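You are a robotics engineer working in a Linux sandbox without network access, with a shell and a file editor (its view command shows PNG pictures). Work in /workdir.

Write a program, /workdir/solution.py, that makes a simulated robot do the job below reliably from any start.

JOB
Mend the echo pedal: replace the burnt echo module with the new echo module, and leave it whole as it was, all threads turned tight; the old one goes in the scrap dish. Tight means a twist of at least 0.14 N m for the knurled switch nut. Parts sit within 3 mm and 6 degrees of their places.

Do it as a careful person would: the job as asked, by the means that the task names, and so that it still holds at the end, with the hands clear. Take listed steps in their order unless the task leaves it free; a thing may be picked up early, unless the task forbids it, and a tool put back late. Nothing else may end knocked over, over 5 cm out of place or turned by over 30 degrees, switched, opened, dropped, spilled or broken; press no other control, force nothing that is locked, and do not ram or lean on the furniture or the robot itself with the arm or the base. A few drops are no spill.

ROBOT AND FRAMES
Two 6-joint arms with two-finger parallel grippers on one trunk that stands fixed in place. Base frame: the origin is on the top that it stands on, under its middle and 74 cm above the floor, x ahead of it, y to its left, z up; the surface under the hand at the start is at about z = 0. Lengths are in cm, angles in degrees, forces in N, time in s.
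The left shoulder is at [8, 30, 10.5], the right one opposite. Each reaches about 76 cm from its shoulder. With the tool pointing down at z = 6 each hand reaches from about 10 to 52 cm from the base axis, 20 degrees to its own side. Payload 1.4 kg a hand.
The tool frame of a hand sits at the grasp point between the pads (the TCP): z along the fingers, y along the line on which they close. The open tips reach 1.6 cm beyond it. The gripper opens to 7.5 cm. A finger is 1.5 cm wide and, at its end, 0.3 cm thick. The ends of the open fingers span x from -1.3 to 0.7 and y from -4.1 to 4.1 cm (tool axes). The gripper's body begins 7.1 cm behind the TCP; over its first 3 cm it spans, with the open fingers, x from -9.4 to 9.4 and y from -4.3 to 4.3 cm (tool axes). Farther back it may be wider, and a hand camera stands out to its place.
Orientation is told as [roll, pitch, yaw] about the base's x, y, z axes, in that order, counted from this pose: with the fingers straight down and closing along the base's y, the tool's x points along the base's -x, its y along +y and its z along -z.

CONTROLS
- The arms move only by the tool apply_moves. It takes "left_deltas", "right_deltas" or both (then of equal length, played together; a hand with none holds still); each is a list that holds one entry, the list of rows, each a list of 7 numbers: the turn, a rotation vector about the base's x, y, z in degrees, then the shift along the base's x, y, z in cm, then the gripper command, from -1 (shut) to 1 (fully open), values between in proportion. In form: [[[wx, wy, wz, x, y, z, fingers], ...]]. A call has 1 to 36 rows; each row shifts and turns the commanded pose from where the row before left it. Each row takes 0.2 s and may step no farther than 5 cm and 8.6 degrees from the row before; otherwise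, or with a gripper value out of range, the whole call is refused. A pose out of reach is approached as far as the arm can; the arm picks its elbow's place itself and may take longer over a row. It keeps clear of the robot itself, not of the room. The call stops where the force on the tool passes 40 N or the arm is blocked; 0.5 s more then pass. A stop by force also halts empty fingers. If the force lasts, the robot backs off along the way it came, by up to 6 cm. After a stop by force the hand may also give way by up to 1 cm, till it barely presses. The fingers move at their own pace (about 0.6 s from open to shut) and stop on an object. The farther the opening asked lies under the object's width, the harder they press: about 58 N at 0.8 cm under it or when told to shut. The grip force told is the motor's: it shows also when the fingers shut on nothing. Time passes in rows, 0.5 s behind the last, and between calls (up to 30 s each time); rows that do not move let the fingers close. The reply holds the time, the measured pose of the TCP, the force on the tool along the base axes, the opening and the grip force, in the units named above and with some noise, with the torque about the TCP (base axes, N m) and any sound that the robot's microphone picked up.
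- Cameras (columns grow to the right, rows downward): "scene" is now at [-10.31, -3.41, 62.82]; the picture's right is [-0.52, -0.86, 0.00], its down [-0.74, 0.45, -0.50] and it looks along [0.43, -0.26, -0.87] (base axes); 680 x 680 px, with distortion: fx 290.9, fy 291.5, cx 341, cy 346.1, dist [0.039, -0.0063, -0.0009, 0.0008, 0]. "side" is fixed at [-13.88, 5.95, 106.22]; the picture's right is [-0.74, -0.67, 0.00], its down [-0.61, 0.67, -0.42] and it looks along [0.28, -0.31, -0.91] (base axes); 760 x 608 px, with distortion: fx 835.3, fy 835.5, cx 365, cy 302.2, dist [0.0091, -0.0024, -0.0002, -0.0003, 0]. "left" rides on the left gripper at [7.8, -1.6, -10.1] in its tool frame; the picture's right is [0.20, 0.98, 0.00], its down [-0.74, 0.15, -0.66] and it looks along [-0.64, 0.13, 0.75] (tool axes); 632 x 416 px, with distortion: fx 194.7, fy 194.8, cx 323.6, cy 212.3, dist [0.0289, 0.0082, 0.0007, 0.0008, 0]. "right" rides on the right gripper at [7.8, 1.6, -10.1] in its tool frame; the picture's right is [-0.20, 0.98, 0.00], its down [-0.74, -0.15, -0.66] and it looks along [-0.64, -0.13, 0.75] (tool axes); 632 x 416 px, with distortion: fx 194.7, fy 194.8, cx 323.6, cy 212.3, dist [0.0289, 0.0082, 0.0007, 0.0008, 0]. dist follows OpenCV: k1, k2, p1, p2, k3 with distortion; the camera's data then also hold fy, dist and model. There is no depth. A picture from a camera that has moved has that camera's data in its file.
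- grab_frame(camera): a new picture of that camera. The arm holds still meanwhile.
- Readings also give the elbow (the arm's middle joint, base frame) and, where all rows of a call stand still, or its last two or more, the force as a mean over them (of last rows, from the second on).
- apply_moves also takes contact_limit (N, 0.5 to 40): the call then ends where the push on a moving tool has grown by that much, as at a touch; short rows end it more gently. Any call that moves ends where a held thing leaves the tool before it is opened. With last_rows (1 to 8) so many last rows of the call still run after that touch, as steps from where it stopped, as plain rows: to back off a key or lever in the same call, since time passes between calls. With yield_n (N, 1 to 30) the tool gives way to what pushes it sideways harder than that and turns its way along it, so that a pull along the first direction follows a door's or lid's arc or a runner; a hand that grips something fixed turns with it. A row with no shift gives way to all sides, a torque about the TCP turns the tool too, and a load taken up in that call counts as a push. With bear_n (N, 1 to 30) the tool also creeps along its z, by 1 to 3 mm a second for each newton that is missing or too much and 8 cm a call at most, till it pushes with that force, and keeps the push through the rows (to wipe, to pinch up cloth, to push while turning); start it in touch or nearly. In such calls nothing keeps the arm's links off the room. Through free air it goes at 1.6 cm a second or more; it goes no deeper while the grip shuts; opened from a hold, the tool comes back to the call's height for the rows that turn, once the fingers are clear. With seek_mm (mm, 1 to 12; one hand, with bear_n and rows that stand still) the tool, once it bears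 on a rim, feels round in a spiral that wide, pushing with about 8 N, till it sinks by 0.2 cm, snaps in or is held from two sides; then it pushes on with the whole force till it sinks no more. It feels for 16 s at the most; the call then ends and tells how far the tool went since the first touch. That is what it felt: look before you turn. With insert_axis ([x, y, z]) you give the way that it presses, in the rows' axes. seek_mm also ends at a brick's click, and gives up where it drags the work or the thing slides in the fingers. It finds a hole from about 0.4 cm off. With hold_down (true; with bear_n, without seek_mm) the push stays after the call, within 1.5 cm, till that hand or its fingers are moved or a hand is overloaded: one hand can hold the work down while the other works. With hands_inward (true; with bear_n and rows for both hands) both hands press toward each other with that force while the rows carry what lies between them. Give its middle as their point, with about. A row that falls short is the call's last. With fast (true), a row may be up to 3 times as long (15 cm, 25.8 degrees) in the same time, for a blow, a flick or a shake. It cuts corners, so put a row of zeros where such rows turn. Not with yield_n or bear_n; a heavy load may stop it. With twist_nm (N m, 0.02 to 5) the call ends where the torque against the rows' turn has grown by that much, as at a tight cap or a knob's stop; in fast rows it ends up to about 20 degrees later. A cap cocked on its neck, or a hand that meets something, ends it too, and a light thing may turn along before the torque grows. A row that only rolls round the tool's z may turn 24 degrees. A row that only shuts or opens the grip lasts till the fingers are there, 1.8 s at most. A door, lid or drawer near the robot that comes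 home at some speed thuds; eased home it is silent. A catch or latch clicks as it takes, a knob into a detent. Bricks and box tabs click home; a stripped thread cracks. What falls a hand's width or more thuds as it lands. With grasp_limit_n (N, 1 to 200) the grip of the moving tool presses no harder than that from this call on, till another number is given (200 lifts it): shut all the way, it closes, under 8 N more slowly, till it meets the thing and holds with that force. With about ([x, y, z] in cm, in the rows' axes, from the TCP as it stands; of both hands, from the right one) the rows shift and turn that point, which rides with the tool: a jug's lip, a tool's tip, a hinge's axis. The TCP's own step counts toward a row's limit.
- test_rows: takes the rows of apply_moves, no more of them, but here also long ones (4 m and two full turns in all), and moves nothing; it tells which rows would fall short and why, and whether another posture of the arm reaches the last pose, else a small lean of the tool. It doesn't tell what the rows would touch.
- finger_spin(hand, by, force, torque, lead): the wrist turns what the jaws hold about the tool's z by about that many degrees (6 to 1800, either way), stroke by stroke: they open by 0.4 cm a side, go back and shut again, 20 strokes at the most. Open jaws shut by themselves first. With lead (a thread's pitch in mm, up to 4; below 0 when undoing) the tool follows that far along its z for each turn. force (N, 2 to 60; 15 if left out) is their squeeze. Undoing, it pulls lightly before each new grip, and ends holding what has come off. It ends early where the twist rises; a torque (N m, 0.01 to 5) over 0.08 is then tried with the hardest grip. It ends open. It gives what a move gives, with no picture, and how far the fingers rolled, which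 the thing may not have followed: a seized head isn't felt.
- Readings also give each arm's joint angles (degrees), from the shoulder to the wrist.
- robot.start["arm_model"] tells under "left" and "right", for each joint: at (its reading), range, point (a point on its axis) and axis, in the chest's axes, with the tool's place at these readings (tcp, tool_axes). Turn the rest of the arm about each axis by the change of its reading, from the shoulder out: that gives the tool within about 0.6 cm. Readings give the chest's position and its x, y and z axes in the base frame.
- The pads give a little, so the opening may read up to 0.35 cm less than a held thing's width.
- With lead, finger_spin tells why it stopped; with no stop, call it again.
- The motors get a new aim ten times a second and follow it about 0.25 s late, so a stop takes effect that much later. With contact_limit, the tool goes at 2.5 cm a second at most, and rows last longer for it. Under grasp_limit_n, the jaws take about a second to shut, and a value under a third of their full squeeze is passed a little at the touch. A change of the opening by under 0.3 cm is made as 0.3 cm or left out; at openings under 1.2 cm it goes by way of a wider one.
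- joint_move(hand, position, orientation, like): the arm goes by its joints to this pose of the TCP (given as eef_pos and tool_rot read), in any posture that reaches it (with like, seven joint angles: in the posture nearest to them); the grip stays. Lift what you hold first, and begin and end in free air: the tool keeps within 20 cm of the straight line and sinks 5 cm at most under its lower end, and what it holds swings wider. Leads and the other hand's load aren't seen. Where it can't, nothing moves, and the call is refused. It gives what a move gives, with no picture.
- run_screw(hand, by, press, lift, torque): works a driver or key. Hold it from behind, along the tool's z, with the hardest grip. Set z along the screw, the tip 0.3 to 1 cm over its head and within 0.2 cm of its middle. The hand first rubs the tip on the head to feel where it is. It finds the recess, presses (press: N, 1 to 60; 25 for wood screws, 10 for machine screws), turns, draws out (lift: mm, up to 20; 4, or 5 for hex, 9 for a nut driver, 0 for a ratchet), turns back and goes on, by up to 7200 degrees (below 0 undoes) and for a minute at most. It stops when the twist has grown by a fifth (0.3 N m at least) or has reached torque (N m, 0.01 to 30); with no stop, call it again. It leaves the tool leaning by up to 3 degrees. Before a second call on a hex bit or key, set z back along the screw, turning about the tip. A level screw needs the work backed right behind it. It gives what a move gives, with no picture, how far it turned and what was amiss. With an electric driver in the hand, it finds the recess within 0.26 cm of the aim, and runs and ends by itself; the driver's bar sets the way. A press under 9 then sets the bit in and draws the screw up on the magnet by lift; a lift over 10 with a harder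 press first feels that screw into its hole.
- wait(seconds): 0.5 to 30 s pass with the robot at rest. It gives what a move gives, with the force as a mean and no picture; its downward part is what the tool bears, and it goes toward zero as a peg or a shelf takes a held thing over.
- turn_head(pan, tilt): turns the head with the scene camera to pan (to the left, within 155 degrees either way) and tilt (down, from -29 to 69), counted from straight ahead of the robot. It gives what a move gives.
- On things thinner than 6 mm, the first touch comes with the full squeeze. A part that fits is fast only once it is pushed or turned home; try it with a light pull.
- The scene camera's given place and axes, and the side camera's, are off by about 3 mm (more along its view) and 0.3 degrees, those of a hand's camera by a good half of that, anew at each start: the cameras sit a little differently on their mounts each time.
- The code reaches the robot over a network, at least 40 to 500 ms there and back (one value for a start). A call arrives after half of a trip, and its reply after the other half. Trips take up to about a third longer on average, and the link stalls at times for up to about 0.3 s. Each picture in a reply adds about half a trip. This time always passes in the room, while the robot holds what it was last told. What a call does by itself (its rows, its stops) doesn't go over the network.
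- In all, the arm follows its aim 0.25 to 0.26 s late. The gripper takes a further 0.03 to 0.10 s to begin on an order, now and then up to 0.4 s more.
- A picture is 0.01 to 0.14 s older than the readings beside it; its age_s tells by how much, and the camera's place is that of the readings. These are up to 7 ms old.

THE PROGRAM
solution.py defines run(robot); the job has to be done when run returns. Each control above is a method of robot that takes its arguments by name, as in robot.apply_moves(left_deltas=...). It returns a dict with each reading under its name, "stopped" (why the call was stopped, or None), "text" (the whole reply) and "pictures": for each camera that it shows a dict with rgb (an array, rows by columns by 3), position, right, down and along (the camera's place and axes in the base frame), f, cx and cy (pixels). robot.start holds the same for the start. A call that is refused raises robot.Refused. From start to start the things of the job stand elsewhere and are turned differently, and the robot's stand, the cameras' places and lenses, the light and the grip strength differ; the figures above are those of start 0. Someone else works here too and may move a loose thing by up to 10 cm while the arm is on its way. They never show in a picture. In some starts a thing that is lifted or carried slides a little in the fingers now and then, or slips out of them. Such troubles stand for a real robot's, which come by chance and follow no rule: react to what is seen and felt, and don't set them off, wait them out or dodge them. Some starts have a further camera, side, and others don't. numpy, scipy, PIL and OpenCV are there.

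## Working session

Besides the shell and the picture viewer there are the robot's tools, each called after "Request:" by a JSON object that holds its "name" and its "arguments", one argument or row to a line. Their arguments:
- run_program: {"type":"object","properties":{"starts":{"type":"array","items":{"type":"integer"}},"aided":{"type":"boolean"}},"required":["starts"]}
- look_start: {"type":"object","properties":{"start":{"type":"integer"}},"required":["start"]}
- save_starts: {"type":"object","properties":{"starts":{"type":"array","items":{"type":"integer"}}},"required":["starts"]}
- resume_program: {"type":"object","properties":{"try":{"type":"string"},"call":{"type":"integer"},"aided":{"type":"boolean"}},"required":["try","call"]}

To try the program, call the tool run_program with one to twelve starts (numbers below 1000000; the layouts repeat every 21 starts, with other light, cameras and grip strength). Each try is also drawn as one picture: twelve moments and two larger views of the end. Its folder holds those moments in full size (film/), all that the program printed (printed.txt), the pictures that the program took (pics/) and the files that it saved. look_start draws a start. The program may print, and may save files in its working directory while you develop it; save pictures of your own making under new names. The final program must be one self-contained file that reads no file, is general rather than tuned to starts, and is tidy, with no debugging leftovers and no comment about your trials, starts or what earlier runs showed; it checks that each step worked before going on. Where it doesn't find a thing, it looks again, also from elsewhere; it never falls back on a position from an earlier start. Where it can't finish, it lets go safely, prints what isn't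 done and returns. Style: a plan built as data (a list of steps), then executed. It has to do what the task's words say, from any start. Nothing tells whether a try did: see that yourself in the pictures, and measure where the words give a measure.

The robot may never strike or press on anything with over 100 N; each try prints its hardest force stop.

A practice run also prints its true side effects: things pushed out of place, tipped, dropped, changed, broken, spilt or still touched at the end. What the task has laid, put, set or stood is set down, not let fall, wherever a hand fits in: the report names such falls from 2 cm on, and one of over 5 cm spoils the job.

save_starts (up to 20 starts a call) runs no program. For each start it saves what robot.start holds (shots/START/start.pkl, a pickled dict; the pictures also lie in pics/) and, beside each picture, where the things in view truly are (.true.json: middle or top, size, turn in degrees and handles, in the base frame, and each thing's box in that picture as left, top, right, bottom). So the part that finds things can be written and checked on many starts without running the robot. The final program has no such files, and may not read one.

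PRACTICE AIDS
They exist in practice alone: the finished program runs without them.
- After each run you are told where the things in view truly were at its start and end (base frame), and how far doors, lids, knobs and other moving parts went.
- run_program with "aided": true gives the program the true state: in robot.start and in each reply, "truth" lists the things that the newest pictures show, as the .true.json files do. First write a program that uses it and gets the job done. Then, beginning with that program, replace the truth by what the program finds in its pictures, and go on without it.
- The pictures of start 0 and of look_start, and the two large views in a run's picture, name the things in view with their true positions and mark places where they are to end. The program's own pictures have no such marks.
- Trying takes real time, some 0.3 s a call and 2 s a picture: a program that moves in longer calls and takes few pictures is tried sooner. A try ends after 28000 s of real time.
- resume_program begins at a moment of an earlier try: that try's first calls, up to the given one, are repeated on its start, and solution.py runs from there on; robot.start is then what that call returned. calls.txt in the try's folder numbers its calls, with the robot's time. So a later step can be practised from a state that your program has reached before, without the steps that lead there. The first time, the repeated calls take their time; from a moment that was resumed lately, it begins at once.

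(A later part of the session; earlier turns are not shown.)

View /workdir/tmp/a.png

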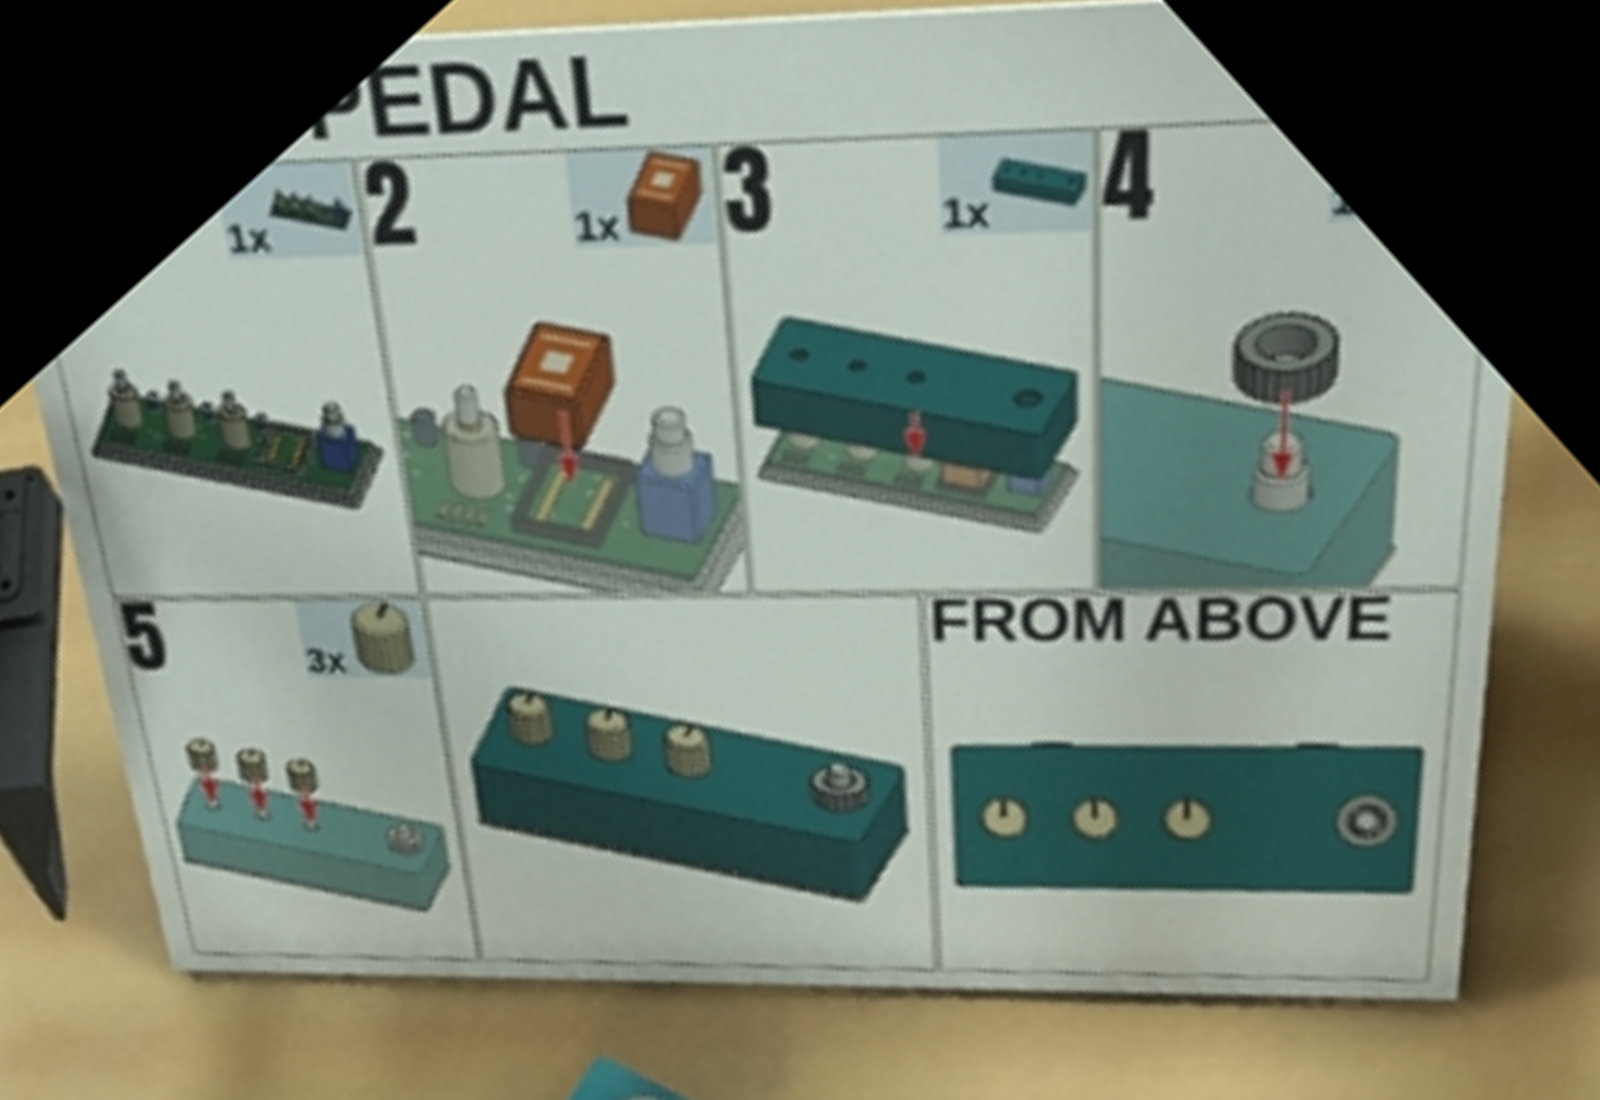

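View /workdir/tmp/m1.png

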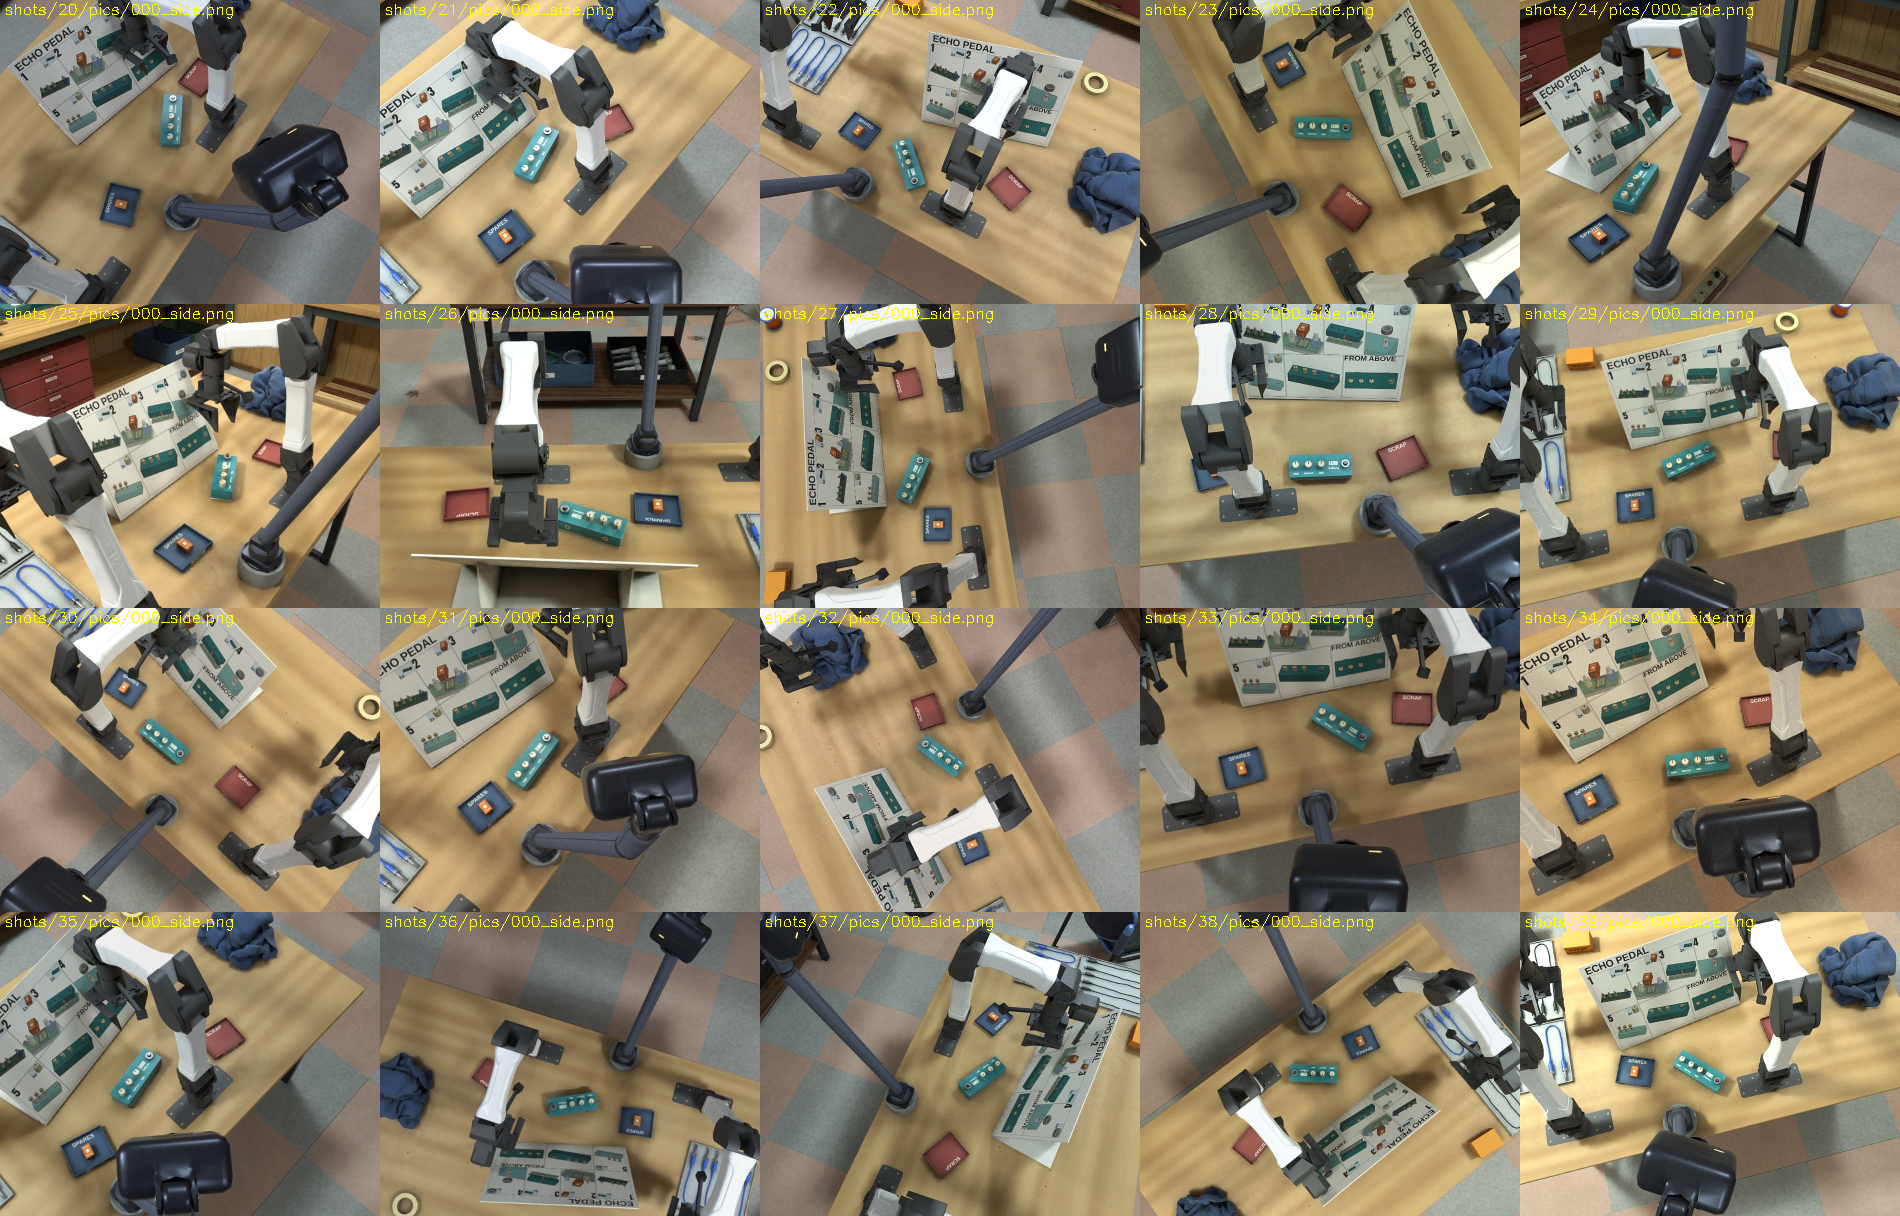

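```bash
cd /workdir; cat > solution.py <<'E'
import numpy as np, time, os, sys, pickle
def run(robot):
    print(os.getcwd(), os.listdir('.'), sys.version, os.path.exists('/workdir/tmp'))
    print([a for a in dir(robot) if not a.startswith('_')])
    print(robot.start.get('truth'))
    t=time.time()
    r=robot.apply_moves(right_deltas=[[[0,0,0,-1,2,1,1]]*5])
    print(time.time()-t, r['text'], list(r.keys()), list(r.get('pictures',{}).keys()))
    print(r.get('truth'))
    t=time.time()
    r=robot.grab_frame(camera='right')
    print(time.time()-t, r['text'], list(r.keys()), list(r.get('pictures',{}).keys()))
    print(r.get('truth'))
    r=robot.apply_moves(right_deltas=[[[0,0,0,0,0,0,1]]*5])
    print(r['text'])
    r=robot.test_rows(right_deltas=[[[0,0,0,0,20,0,1],[0,0,0,0,20,0,1],[0,0,0,0,20,0,1]]])
    print(r)
    r=robot.turn_head(pan=0,tilt=65)
    print(r['text'], list(r.get('pictures',{}).keys()))
    r=robot.wait(seconds=0.5)
    print(r['text'])
E
```

```text
(no output)
```

Request:
{"name": "run_program", "arguments": {
  "starts": [8],
  "aided": true
}}

```text
start 8: the program ran to its end; ended at 7 s after 6 calls; force stops 0; side effects: none; picture: runs/003_start8/film.png
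truly, at the start (base frame, cm): echo pedal base middle [24.3, -7.7, 2.7], turned -77.0 degrees; echo pedal cover middle [24.3, -7.6, 2.2], turned -77.0 degrees; new echo module middle [14.2, 10.8, 1.3], turned -95.0 degrees; knurled switch nut middle [25.8, -13.8, 4.1], turned -77.0 degrees; pedal knob middle [22.9, -1.6, 4.6], turned -77.0 degrees; pedal knob middle [23.6, -4.7, 4.6], turned -77.0 degrees; pedal knob middle [24.4, -7.8, 4.6], turned -77.0 degrees; scrap dish top [22.5, -40.2, 0.4], turned -106.0 degrees; patch lead middle [34.7, 33.7, 0.7]; power plug middle [46.7, 31.6, 0.9], turned -90.0 degrees; power plug middle [46.7, 35.6, 0.9], turned -90.0 degrees; power plug middle [46.7, 38.8, 0.9], turned -90.0 degrees; patch lead middle [34.7, 40.9, 0.7]; patch plug middle [24.8, 31.6, 1.1], turned -90.0 degrees; patch lead tray middle [31.2, 40.8, 0.5], turned -90.0 degrees; power plug middle [46.7, 42.8, 0.9], turned -90.0 degrees
truly, at the end (base frame, cm): echo pedal base middle [24.3, -7.7, 2.7], turned -77.0 degrees; echo pedal cover middle [24.3, -7.6, 2.2], turned -77.0 degrees; new echo module middle [14.2, 10.8, 1.3], turned -95.0 degrees; knurled switch nut middle [25.8, -13.8, 4.1], turned -77.0 degrees; pedal knob middle [22.9, -1.6, 4.6], turned -77.0 degrees; pedal knob middle [23.6, -4.7, 4.6], turned -77.0 degrees; pedal knob middle [24.4, -7.8, 4.6], turned -77.0 degrees; scrap dish top [22.5, -40.2, 0.4], turned -106.0 degrees; patch lead middle [34.7, 33.7, 0.7]; power plug middle [46.7, 31.6, 0.9], turned -90.0 degrees; power plug middle [46.7, 35.6, 0.9], turned -90.0 degrees; power plug middle [46.7, 38.8, 0.9], turned -90.0 degrees; patch lead middle [34.7, 40.9, 0.7]; patch plug middle [24.8, 31.6, 1.1], turned -90.0 degrees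; patch lead tray middle [31.2, 40.8, 0.5], turned -90.0 degrees; power plug middle [46.7, 42.8, 0.9], turned -90.0 degrees
centre': [34.7, 33.7, 0.7], 'corners': [[39.9, 32.6, 0.6], [39.9, 35.3, 0.6], [28.3, 35.6, 1.0], [28.3, 31.6, 1.0]], 'top_z': 1.0}, {'name': 'power plug', 'centre': [46.7, 31.6, 0.9], 'size': [1.1, 1.1, 4.6], 'yaw': -90.0, 'tilt': 91, 'foot_top_z': [0.4, 1.5]}, {'name': 'power plug', 'centre': [46.7, 35.6, 0.9], 'size': [1.1, 1.1, 4.6], 'yaw': -90.0, 'tilt': 91, 'foot_top_z': [0.3, 1.5]}, {'name': 'power plug', 'centre': [46.7, 38.8, 0.9], 'size': [1.1, 1.1, 4.6], 'yaw': -90.0, 'tilt': 91, 'foot_top_z': [0.4, 1.5]}, {'name': 'patch lead', 'centre': [34.7, 40.9, 0.7], 'corners': [[39.9, 39.8, 0.6], [39.9, 42.5, 0.6], [28.3, 42.8, 1.0], [28.3, 38.8, 1.0]], 'top_z': 1.0}, {'name': 'patch plug', 'centre': [24.8, 31.6, 1.1], 'size': [1.3, 1.3, 7.4], 'yaw': -90.0, 'tilt': 90, 'foot_top_z': [0.4, 1.7]}, {'name': 'patch lead tray', 'centre': [31.2, 40.8, 0.5], 'size': [22.4, 21.5, 1.0], 'yaw': -90.0, 'tilt': 0, 'foot_top_z': [0.0, 1.0]}, {'name': 'power plug', 'centre': [46.7, 42.8, 0.9], 'size': [1.1, 1.1, 4.6], 'yaw': -90.0, 'tilt': 91, 'foot_top_z': [0.3, 1.5]}], 'pictures': {}}
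t: 5.9
left_eef_pos: [39.76, 29.62, 10.46]
left_tool_rot: [-0.4, 1.2, 0.1]
left_force: [0.0, 0.3, 0.0]
left_moment: [0.0, -0.03, 0.0]
left_width: 7.5
left_finger_force: 0.1
left_joint angles: [0.4, 25.7, 0.0, 77.7, 77.8, 89.6, 0.5]
left_elbow: [19.48, 29.89, 34.3]
right_eef_pos: [25.7, -19.76, 17.2]
right_tool_rot: [0.2, 1.8, 0.2]
right_force: [0.7, -0.4, -1.1]
right_moment: [-0.05, -0.02, 0.02]
right_width: 7.5
right_finger_force: 0.1
right_joint angles: [22.5, 0.0, 0.0, 94.2, 87.4, 89.2, 22.3]
right_elbow: [7.81, -29.21, 36.92]
chest position: [-0.0, 0.02, 10.49]
chest axes: [[1.0, 0.0, 0.0], [0.0, 1.0, 0.0], [0.0, 0.0, 1.0]]
head pan, tilt: [-0.1, 65.1] []
t: 7.2
left_eef_pos: [39.76, 29.62, 10.46]
left_tool_rot: [-0.4, 1.2, 0.1]
left_force: [0.6, -0.8, 0.6]
left_mean force: [0.17, -0.1, 0.02]
left_moment: [-0.02, -0.01, 0.0]
left_width: 7.5
left_finger_force: 0.1
left_joint angles: [0.4, 25.7, 0.0, 77.7, 77.8, 89.6, 0.5]
left_elbow: [19.48, 29.89, 34.3]
right_eef_pos: [25.7, -19.76, 17.21]
right_tool_rot: [0.2, 1.8, 0.2]
right_force: [0.0, 0.0, -1.1]
right_mean force: [0.25, -0.44, -1.2]
right_moment: [-0.01, -0.02, 0.0]
right_width: 7.5
right_finger_force: 0.0
right_joint angles: [22.5, 0.0, 0.0, 94.2, 87.4, 89.2, 22.3]
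right_elbow: [7.81, -29.21, 36.92]
chest position: [-0.0, 0.02, 10.49]
chest axes: [[1.0, 0.0, 0.0], [0.0, 1.0, 0.0], [0.0, 0.0, 1.0]]
head pan, tilt: [-0.1, 65.1]
```

```bash
cd /workdir; ls -R runs/003_start8 | head -40; cat runs/003_start8/calls.txt; cut -c1-700 runs/003_start8/printed.txt | grep -v -e ^left_ -e ^chest | head -70
```

```text
runs/003_start8:
calls.txt
film
film.png
pics
printed.txt
solution.py

runs/003_start8/film:
00_0s.png
01_0s.png
02_0s.png
03_6s.png
04_6s.png
05_6s.png
06_6s.png
07_6s.png
08_6s.png
09_7s.png
10_7s.png
11_7s.png

runs/003_start8/pics:
000_left.json
000_left.png
000_right.json
000_right.png
000_scene.json
000_scene.png
000_side.json
000_side.png
002_right.json
002_right.png
1 1.7 s apply_moves
2 2.0 s grab_frame
3 4.0 s apply_moves
4 4.3 s test_rows
5 5.9 s turn_head
6 7.2 s wait
/workdir/runs/003_start8 ['.link', 'solution.py', 'printed.txt', 'pics'] 3.13.15 (main, Aug  5 2026, 12:25:43) [GCC 15.3.0] True
['Refused', 'start']
[{'name': 'echo pedal base', 'centre': [24.3, -7.7, 2.7], 'size': [16.0, 5.8, 5.3], 'yaw': -77.0, 'tilt': 0, 'foot_top_z': [0.0, 5.3]}, {'name': 'echo pedal cover', 'centre': [24.3, -7.6, 2.2], 'size': [16.0, 5.8, 3.1], 'yaw': -77.0, 'tilt': 0, 'foot_top_z': [0.6, 3.7]}, {'name': 'new echo module', 'centre': [14.2, 10.8, 1.3], 'size': [2.2, 3.4, 1.8], 'yaw': -95.0, 'tilt': 0, 'foot_top_z': [0.4, 2.2]}, {'name': 'knurled switch nut', 'centre': [25.8, -13.8, 4.1], 'size': [2.2, 2.2, 0.9], 'yaw': -77.0, 'tilt': 0, 'foot_top_z': [3.7, 4.6]}, {'name': 'pedal knob', 'centre': [22.9, -1.6, 4.6], 'size': [1.7, 1.7, 1.6], 'yaw': -77.0, 'tilt': 0, 'foot_top_z': [3.8, 5.4]}, {'name': 'pedal knob', 'cen
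1.4624180793762207 t: 1.7
right_eef_pos: [25.68, -19.76, 17.2]
right_tool_rot: [0.1, 1.9, 0.2]
right_force: [0.4, -0.5, -2.6]
right_moment: [0.0, -0.02, 0.05]
right_width: 7.5
right_finger_force: 0.1
right_joint angles: [22.5, 0.0, 0.0, 94.3, 87.4, 89.2, 22.3]
right_elbow: [7.81, -29.21, 36.92]
right joints allow a turn about the tool's z of: [40.0, -90.0]
head pan, tilt: [-27.5, 64.4] ['stopped', 'text', 't', 'left_eef_pos', 'left_tool_rot', 'left_force', 'left_moment', 'left_width', 'left_finger_force', 'left_joint angles', 'left_elbow', 'right_eef_pos', 'right_tool_rot', 'right_force', 'right_moment', 'right_width', 'right_finger_force', 'right_joint angles', 'right_elbow', "right joints allow a turn about the tool's z of", 'chest position', 'chest axes', 'head pan, tilt', 'truth', 'pictures'] []
[{'name': 'echo pedal base', 'centre': [24.3, -7.7, 2.7], 'size': [16.0, 5.8, 5.3], 'yaw': -77.0, 'tilt': 0, 'foot_top_z': [0.0, 5.3]}, {'name': 'echo pedal cover', 'centre': [24.3, -7.6, 2.2], 'size': [16.0, 5.8, 3.1], 'yaw': -77.0, 'tilt': 0, 'foot_top_z': [0.6, 3.7]}, {'name': 'new echo module', 'centre': [14.2, 10.8, 1.3], 'size': [2.2, 3.4, 1.8], 'yaw': -95.0, 'tilt': 0, 'foot_top_z': [0.4, 2.2]}, {'name': 'knurled switch nut', 'centre': [25.8, -13.8, 4.1], 'size': [2.2, 2.2, 0.9], 'yaw': -77.0, 'tilt': 0, 'foot_top_z': [3.7, 4.6]}, {'name': 'pedal knob', 'centre': [22.9, -1.6, 4.6], 'size': [1.7, 1.7, 1.6], 'yaw': -77.0, 'tilt': 0, 'foot_top_z': [3.8, 5.4]}, {'name': 'pedal knob', 'cen
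0.8182632923126221 taken ['stopped', 'text', 'taken', 'truth', 'pictures'] ['right']
[{'name': 'echo pedal base', 'centre': [24.3, -7.7, 2.7], 'size': [16.0, 5.8, 5.3], 'yaw': -77.0, 'tilt': 0, 'foot_top_z': [0.0, 5.3]}, {'name': 'echo pedal cover', 'centre': [24.3, -7.6, 2.2], 'size': [16.0, 5.8, 3.1], 'yaw': -77.0, 'tilt': 0, 'foot_top_z': [0.6, 3.7]}, {'name': 'new echo module', 'centre': [14.2, 10.8, 1.3], 'size': [2.2, 3.4, 1.8], 'yaw': -95.0, 'tilt': 0, 'foot_top_z': [0.4, 2.2]}, {'name': 'knurled switch nut', 'centre': [25.8, -13.8, 4.1], 'size': [2.2, 2.2, 0.9], 'yaw': -77.0, 'tilt': 0, 'foot_top_z': [3.7, 4.6]}, {'name': 'pedal knob', 'centre': [22.9, -1.6, 4.6], 'size': [1.7, 1.7, 1.6], 'yaw': -77.0, 'tilt': 0, 'foot_top_z': [3.8, 5.4]}, {'name': 'pedal knob', 'cen
t: 4.0
right_eef_pos: [25.7, -19.76, 17.2]
right_tool_rot: [0.2, 1.8, 0.2]
right_force: [0.1, 0.4, -2.1]
right_mean force: [0.14, -0.35, -1.21]
right_moment: [0.0, -0.07, 0.01]
right_width: 7.5
right_finger_force: 0.1
right_joint angles: [22.5, 0.0, 0.0, 94.2, 87.4, 89.2, 22.3]
right_elbow: [7.81, -29.21, 36.92]
right joints allow a turn about the tool's z of: [40.0, -90.0]
head pan, tilt: [-27.5, 64.4]
{'stopped': None, 'text': 'right hand would fall short: row 1, 2, 3 (row 1: joint 4 at its end (1 is at the shoulder); short by 11.3 cm and 0.0 degrees; no clear posture reaches the last pose from here)', 'right hand would fall short': 'row 1, 2, 3 (row 1: joint 4 at its end (1 is at the shoulder); short by 11.3 cm and 0.0 degrees; no clear posture reaches the last pose from here)', 'truth': [{'name': 'echo pedal base', 'centre': [24.3, -7.7, 2.7], 'size': [16.0, 5.8, 5.3], 'yaw': -77.0, 'tilt': 0, 'foot_top_z': [0.0, 5.3]}, {'name': 'echo pedal cover', 'centre': [24.3, -7.6, 2.2], 'size': [16.0, 5.8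, 3.1], 'yaw': -77.0, 'tilt': 0, 'foot_top_z': [0.6, 3.7]}, {'name': 'new echo module', 'cent
t: 5.9
right_eef_pos: [25.7, -19.76, 17.2]
right_tool_rot: [0.2, 1.8, 0.2]
right_force: [0.7, -0.4, -1.1]
right_moment: [-0.05, -0.02, 0.02]
right_width: 7.5
right_finger_force: 0.1
right_joint angles: [22.5, 0.0, 0.0, 94.2, 87.4, 89.2, 22.3]
right_elbow: [7.81, -29.21, 36.92]
head pan, tilt: [-0.1, 65.1] []
t: 7.2
right_eef_pos: [25.7, -19.76, 17.21]
right_tool_rot: [0.2, 1.8, 0.2]
right_force: [0.0, 0.0, -1.1]
right_mean force: [0.25, -0.44, -1.2]
right_moment: [-0.01, -0.02, 0.0]
right_width: 7.5
right_finger_force: 0.0
right_joint angles: [22.5, 0.0, 0.0, 94.2, 87.4, 89.2, 22.3]
right_elbow: [7.81, -29.21, 36.92]
head pan, tilt: [-0.1, 65.1]
```

View /workdir/runs/003_start8/film.png

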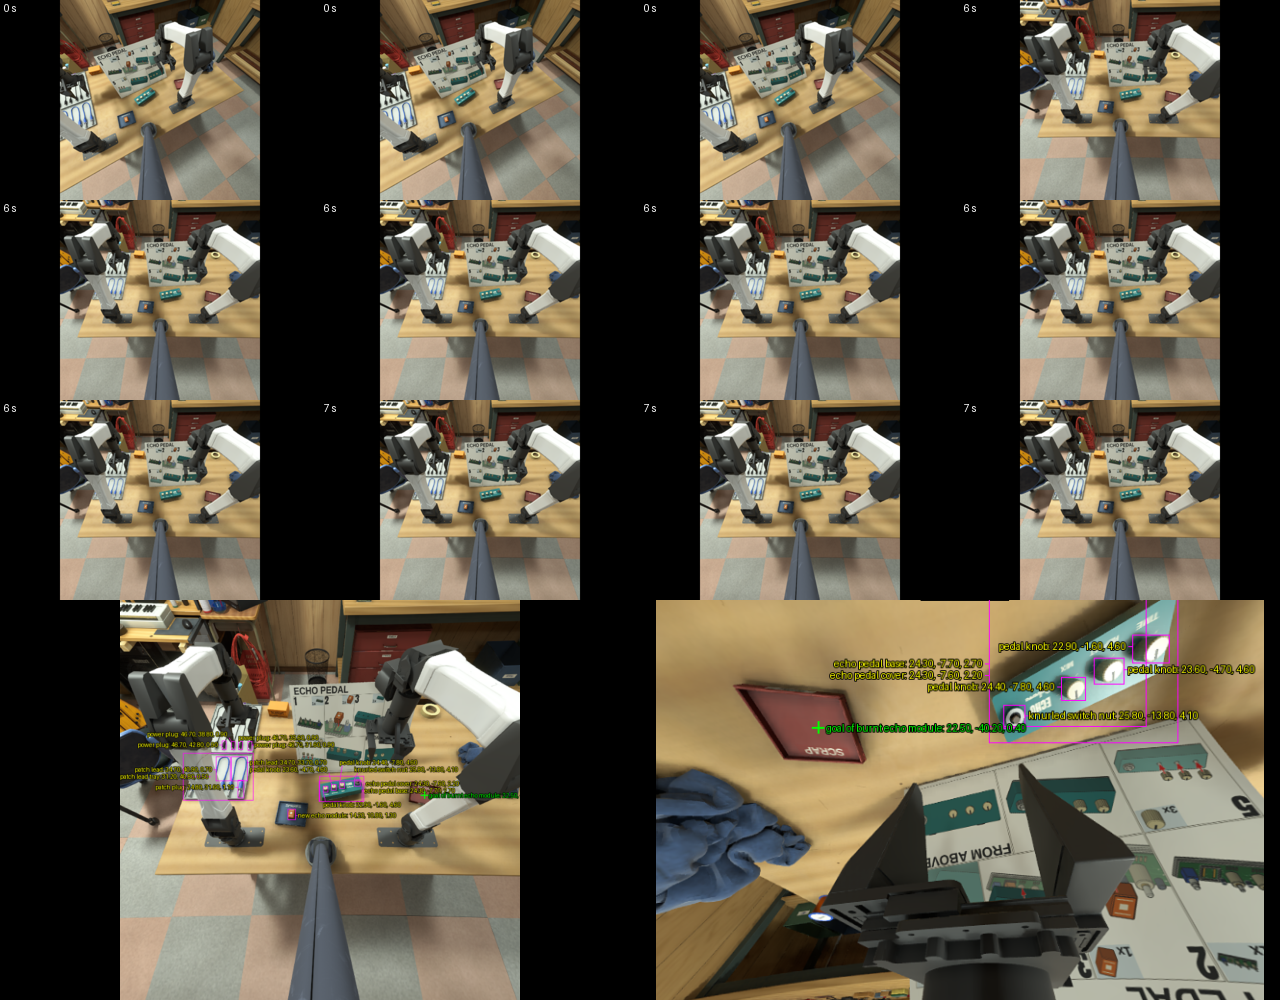

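```bash
cd /workdir; mkdir -p dev; cat > dev/kin.py <<'E'
import numpy as np
from scipy.spatial.transform import Rotation as Rot
DOWN=np.diag([-1.,1.,-1.])
def rv(v): return Rot.from_rotvec(np.asarray(v,float),degrees=True).as_matrix()
def lg(R): return Rot.from_matrix(R).as_rotvec(degrees=True)
def rpy(a): return Rot.from_euler('xyz',a,degrees=True).as_matrix()@DOWN
def torpy(R): return Rot.from_matrix(R@DOWN).as_euler('xyz',degrees=True)
J=[0,1,3,4,5,6]
class Kin:
    def __init__(s,m,chest=(0,0,10.5)):
        s.at=np.array(m['at'])[J]; s.rng=np.array(m['range'])[J]
        s.pt=np.array(m['point'])[J]+chest; s.ax=np.array(m['axis'])[J]
        s.ax/=np.linalg.norm(s.ax,axis=1)[:,None]
        s.tcp=np.array(m['tcp'])+chest
        s.R0=Rot.from_matrix(np.array(m['tool_axes']).T).as_matrix()
    def fk(s,q,full=False):
        R=np.eye(3); t=np.zeros(3); P=[];A=[]
        for p,a,d in zip(s.pt,s.ax,np.asarray(q)-s.at):
            P.append(R@p+t); A.append(R@a)
            r=rv(a*d); t=t+R@(p-r@p); R=R@r
        if full: return R@s.tcp+t,R@s.R0,np.array(P),np.array(A)
        return R@s.tcp+t,R@s.R0
    def jac(s,q):
        p,R,P,A=s.fk(q,True)
        return np.vstack([np.radians(np.cross(A,p-P)).T,A.T])
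    def ik(s,p,R,q=None,lim=True):
        q=np.array(s.at if q is None else q,float)
        for _ in range(60):
            pp,RR=s.fk(q); e=np.r_[p-pp,0.3*lg(R@RR.T)]
            if np.linalg.norm(e)<1e-3: break
            Jm=s.jac(q); Jm[3:]*=0.3
            d=np.linalg.solve(Jm.T@Jm+1e-4*np.eye(6),Jm.T@e)
            q=q+d*min(1,20/np.abs(d).max())
            if lim: q=np.clip(q,s.rng[:,0],s.rng[:,1])
        return q,np.linalg.norm(e)
E
cat > dev/ex.py <<'E'
import numpy as np, pickle, sys
from kin import *
class Ex:
    def __init__(s,robot):
        s.r=robot; s.last=robot.start; s.log=[]; s.grip={'left':1,'right':1}
        s.cmd={h:s.pose(h) for h in ('left','right')}
    def pose(s,h): return np.array(s.last[h+'_eef_pos']),rpy(s.last[h+'_tool_rot'])
    def call(s,name,**k):
        r=getattr(s.r,name)(**k)
        if 'left_eef_pos' in r: s.last=r
        s.log.append((name,k,r,{h:(c[0].copy(),c[1].copy()) for h,c in s.cmd.items()}))
        return r
    def show(s,h,tag=''):
        r=s.last; p,R=s.pose(h)
        print(len(s.log),tag,'t',r['t'],h,r[h+'_eef_pos'],r[h+'_tool_rot'],'cmd-p',np.round(s.cmd[h][0]-p,2),np.round(lg(s.cmd[h][1]@R.T),1),'F',r.get(h+'_mean force',r[h+'_force']),'M',r[h+'_moment'],'w',r[h+'_width'],r[h+'_finger_force'],'q',[r[h+'_joint angles'][i] for i in J],r['stopped'] or '')
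        ex=[l for l in r['text'].split('\n') if not l.startswith(('t:','left_','right_','chest','head','right joints','left joints'))]
        if ex: print('     ',ex)
    def rel(s,h,d=(0,0,0),w=(0,0,0),g=None,n=None,still=0,step=2.5,**k):
        d=np.array(d,float); w=np.array(w,float)
        if g is not None: s.grip[h]=g
        n=n or int(max(1,np.ceil(np.linalg.norm(d)/step),np.ceil(np.linalg.norm(w)/7)))
        rows=[[*map(float,w/n),*map(float,d/n),s.grip[h]]]*n+[[0,0,0,0,0,0,s.grip[h]]]*still
        s.cmd[h]=(s.cmd[h][0]+d,rv(w)@s.cmd[h][1])
        return s.call('apply_moves',**{h+'_deltas':[rows]},**k)
    def go(s,h,p,R=None,**k):
        c=s.cmd[h]
        return s.rel(h,np.array(p)-c[0],lg((c[1] if R is None else R)@c[1].T),**k)
    def pic(s,c):
        r=s.call('grab_frame',camera=c); print(len(s.log),'pic',c); return r['pictures'][c]
    def save(s): pickle.dump((s.r.start,s.log),open('log.pkl','wb'))
    def thing(s,name,r=None):
        return [t for t in (r or s.log[-1][2] if s.log else s.r.start)['truth'] if t['name']==name]
E
cat > solution.py <<'E'
import sys; sys.path.insert(0,'/workdir/dev')
from ex import *
def run(robot):
    e=Ex(robot); h='right'
    e.rel(h,(-6,0,0)); e.show(h)
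    e.go(h,(24.4,-7.8,12),rpy([0,0,13])); e.show(h); e.pic(h); e.pic('side')
    e.go(h,(24.4,-7.8,8.5)); e.show(h); e.pic(h)
    for ax in range(3):
        for sg in (1,-1):
            for i in range(5):
                d=np.zeros(3); d[ax]=0.15*sg
                e.rel(h,d); e.show(h,f'ax{ax} {sg}')
            e.pic(h)
    for g in (0,-0.5,-1,1):
        e.rel(h,g=g); e.show(h); e.pic(h)
    e.go(h,(24.4,-7.8,9),rpy([0,0,55])); e.show(h); e.pic(h)
    e.go(h,(24.4,-7.8,9),rpy([0,0,103])); e.show(h); e.pic(h); e.pic('side')
    e.go(h,(20,-14,12),rpy([0,0,90])); e.show(h); e.pic(h)
    e.rel('left',(-12,0,2))
    e.go('left',(20,8,14),rpy([0,35,90])); e.show('left'); e.pic('left'); e.pic('scene');e.pic('side'); e.pic(h)
    e.save()
E
python3 - <<'E'
import sys; sys.path.insert(0,'dev')
from kin import *
import pickle
np.set_printoptions(precision=2,suppress=True)
d=pickle.load(open('shots/8/start.pkl','rb'))
K={h:Kin(d['arm_model'][h]) for h in ('left','right')}
k=K['right']
p,R=k.fk([22.5, 0.0, 94.2, 87.4, 89.2, 22.3]); print(p,torpy(R))
print(k.ik(np.array([24.4,-7.8,9]),rpy([0,0,103])))
print(k.ik(np.array([24.4,-7.8,12]),rpy([0,0,13])))
print(K['left'].ik(np.array([20,8,14]),rpy([0,35,90])))
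print(K['left'].ik(np.array([20,8,14]),rpy([0,-35,-90])))
E
sed -i 's/rpy(\[0,35,90\])/rpy([0,-35,-90])/' solution.py
```

```text
[ 25.72 -19.77  17.21] [0.14 1.79 0.19]
(array([ 56.67,  10.27, 101.36,  68.37,  90.01, -46.32]), np.float64(0.00017900678546522807))
(array([45.63, 11.4 , 93.16, 75.44, 90.01, 32.63]), np.float64(1.4868827812466115e-05))
(array([ 32.17, -30.06, 136.9 ,  52.72,  60.94, 118.  ]), np.float64(2.946579793642993))
(array([ 48.94, -20.69, 121.07,  51.78,  67.86, -35.52]), np.float64(1.5478378721295427e-05))
```

Request:
{"name": "run_program", "arguments": {
  "starts": [8],
  "aided": true
}}

```text
start 8: the program ran to its end; ended at 62 s after 63 calls; force stops 0; side effects: none; picture: runs/004_start8/film.png
truly, at the start (base frame, cm): echo pedal base middle [24.3, -7.7, 2.7], turned -77.0 degrees; echo pedal cover middle [24.3, -7.6, 2.2], turned -77.0 degrees; new echo module middle [14.2, 10.8, 1.3], turned -95.0 degrees; knurled switch nut middle [25.8, -13.8, 4.1], turned -77.0 degrees; pedal knob middle [22.9, -1.6, 4.6], turned -77.0 degrees; pedal knob middle [23.6, -4.7, 4.6], turned -77.0 degrees; pedal knob middle [24.4, -7.8, 4.6], turned -77.0 degrees; scrap dish top [22.5, -40.2, 0.4], turned -106.0 degrees; patch lead middle [34.7, 33.7, 0.7]; power plug middle [46.7, 31.6, 0.9], turned -90.0 degrees; power plug middle [46.7, 35.6, 0.9], turned -90.0 degrees; power plug middle [46.7, 38.8, 0.9], turned -90.0 degrees; patch lead middle [34.7, 40.9, 0.7]; patch plug middle [24.8, 31.6, 1.1], turned -90.0 degrees; patch lead tray middle [31.2, 40.8, 0.5], turned -90.0 degrees; power plug middle [46.7, 42.8, 0.9], turned -90.0 degrees
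truly, at the end (base frame, cm): echo pedal base middle [24.3, -7.7, 2.7], turned -77.0 degrees; echo pedal cover middle [24.3, -7.6, 2.2], turned -77.0 degrees; new echo module middle [14.2, 10.8, 1.3], turned -95.0 degrees; knurled switch nut middle [25.8, -13.8, 4.1], turned -77.0 degrees; pedal knob middle [22.9, -1.6, 4.6], turned -77.0 degrees; pedal knob middle [23.6, -4.7, 4.6], turned -77.0 degrees; pedal knob middle [24.4, -7.8, 4.6], turned -77.0 degrees; scrap dish top [22.5, -40.2, 0.4], turned -106.0 degrees; spares dish middle [14.6, 10.7, 0.7], turned -95.0 degrees; echo pedal leaflet middle [43.1, -11.3, 13.3], turned -87.0 degrees; patch plug middle [24.8, 31.6, 1.1], turned -90.0 degrees; scrap dish middle [22.5, -40.2, 0.7], turned -106.0 degrees; patch plug middle [24.8, 35.6, 1.1], turned -90.0 degrees; patch lead middle [34.7, 33.7, 0.7]; patch plug middle [24.8, 38.8, 1.1], turned -90.0 degrees; patch lead tray middle [31.2, 40.8, 0.5], turned -90.0 degrees
3.2] 
38 ax2 -1 t 36.5 right [24.28, -7.65, 8.92] [0.0, 0.5, 12.6] cmd-p [ 0.12 -0.15  0.03] [ 0.1 -0.5  0.4] F [-0.8, -0.7, 0.8] M [0.02, 0.05, 0.0] w 7.5 0.1 q [45.8, 12.3, 99.2, 69.0, 89.7, 33.2] 
39 ax2 -1 t 37.6 right [24.21, -7.66, 8.8] [0.0, 0.5, 12.7] cmd-p [ 0.19 -0.14  0.  ] [ 0.1 -0.5  0.3] F [-0.4, -0.3, 0.2] M [-0.03, 0.06, 0.03] w 7.5 0.1 q [45.9, 12.3, 99.5, 68.7, 89.7, 33.2] 
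40 ax2 -1 t 38.6 right [24.27, -7.61, 8.69] [0.1, 0.4, 12.7] cmd-p [ 0.13 -0.19 -0.04] [-0.  -0.4  0.3] F [2.2, 1.6, 1.8] M [-0.05, 0.09, 0.02] w 7.5 0.0 q [45.9, 12.3, 99.6, 68.3, 89.7, 33.2] 
41 ax2 -1 t 39.6 right [24.27, -7.66, 8.55] [0.0, 0.4, 12.6] cmd-p [ 0.13 -0.14 -0.05] [ 0.1 -0.4  0.4] F [0.0, 0.9, 0.7] M [0.01, 0.09, -0.03] w 7.5 0.2 q [45.8, 12.3, 100.0, 68.0, 89.7, 33.1] 
42 pic right
43  t 41.3 right [24.3, -7.73, 8.41] [0.1, 0.4, 12.9] cmd-p [ 0.1  -0.07  0.09] [-0.  -0.4  0.1] F [0.82, 1.51, 0.13] M [-0.02, 0.03, -0.06] w 3.8 0.1 q [45.7, 12.2, 100.4, 67.6, 89.7, 32.7] 
44 pic right
45  t 43.0 right [24.32, -7.75, 8.41] [-0.1, 0.2, 13.0] cmd-p [ 0.08 -0.05  0.09] [ 0.1 -0.2 -0. ] F [0.24, -0.2, -0.8] M [0.06, 0.01, -0.01] w 1.91 0.1 q [45.8, 12.2, 100.4, 67.6, 89.9, 32.8] 
46 pic right
47  t 44.7 right [24.31, -7.79, 8.41] [-0.1, 0.3, 12.9] cmd-p [ 0.09 -0.01  0.09] [ 0.2 -0.3  0.1] F [-1.93, -0.93, -0.83] M [-0.01, -0.01, -0.02] w 0.0 41.2 q [45.7, 12.2, 100.4, 67.7, 89.9, 32.7] 
48 pic right
49  t 46.6 right [24.31, -7.8, 8.42] [-0.1, 0.3, 12.9] cmd-p [0.09 0.   0.08] [ 0.2 -0.3  0.1] F [-1.05, -0.72, -0.93] M [0.02, 0.01, -0.03] w 7.47 0.0 q [45.7, 12.2, 100.4, 67.7, 89.9, 32.7] 
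50 pic right
51  t 49.2 right [24.42, -7.88, 8.91] [0.1, 0.0, 54.6] cmd-p [-0.02  0.08  0.09] [-0.1 -0.1  0.4] F [3.7, 3.0, 0.8] M [-0.08, 0.01, 0.03] w 7.47 0.0 q [50.7, 13.6, 97.6, 68.9, 89.9, -3.8] 
52 pic right
53  t 51.9 right [24.43, -7.92, 8.9] [0.4, 0.1, 102.2] cmd-p [-0.03  0.12  0.1 ] [ 0.2 -0.4  0.8] F [-3.9, -4.7, -2.6] M [0.05, -0.09, -0.14] w 7.47 0.0 q [56.3, 10.5, 101.3, 68.5, 89.8, -45.9] 
54 pic right
55 pic side
56  t 54.5 right [20.13, -13.94, 11.97] [0.0, -0.2, 90.4] cmd-p [-0.13 -0.06  0.03] [-0.2 -0.  -0.4] F [1.9, 4.4, 0.0] M [0.04, -0.05, 0.03] w 7.47 0.1 q [55.3, -5.3, 110.8, 74.3, 89.9, -35.1] 
57 pic right
59  t 60.4 left [20.13, 8.15, 14.19] [0.0, -35.1, -89.7] cmd-p [-0.13 -0.15 -0.19] [ 0.1  0.  -0.3] F [0.4, -0.3, 1.9] M [0.05, -0.04, 0.11] w 7.5 0.0 q [48.4, -20.8, 120.8, 52.1, 67.7, -35.6] 
60 pic left
61 pic scene
62 pic side
63 pic right
```

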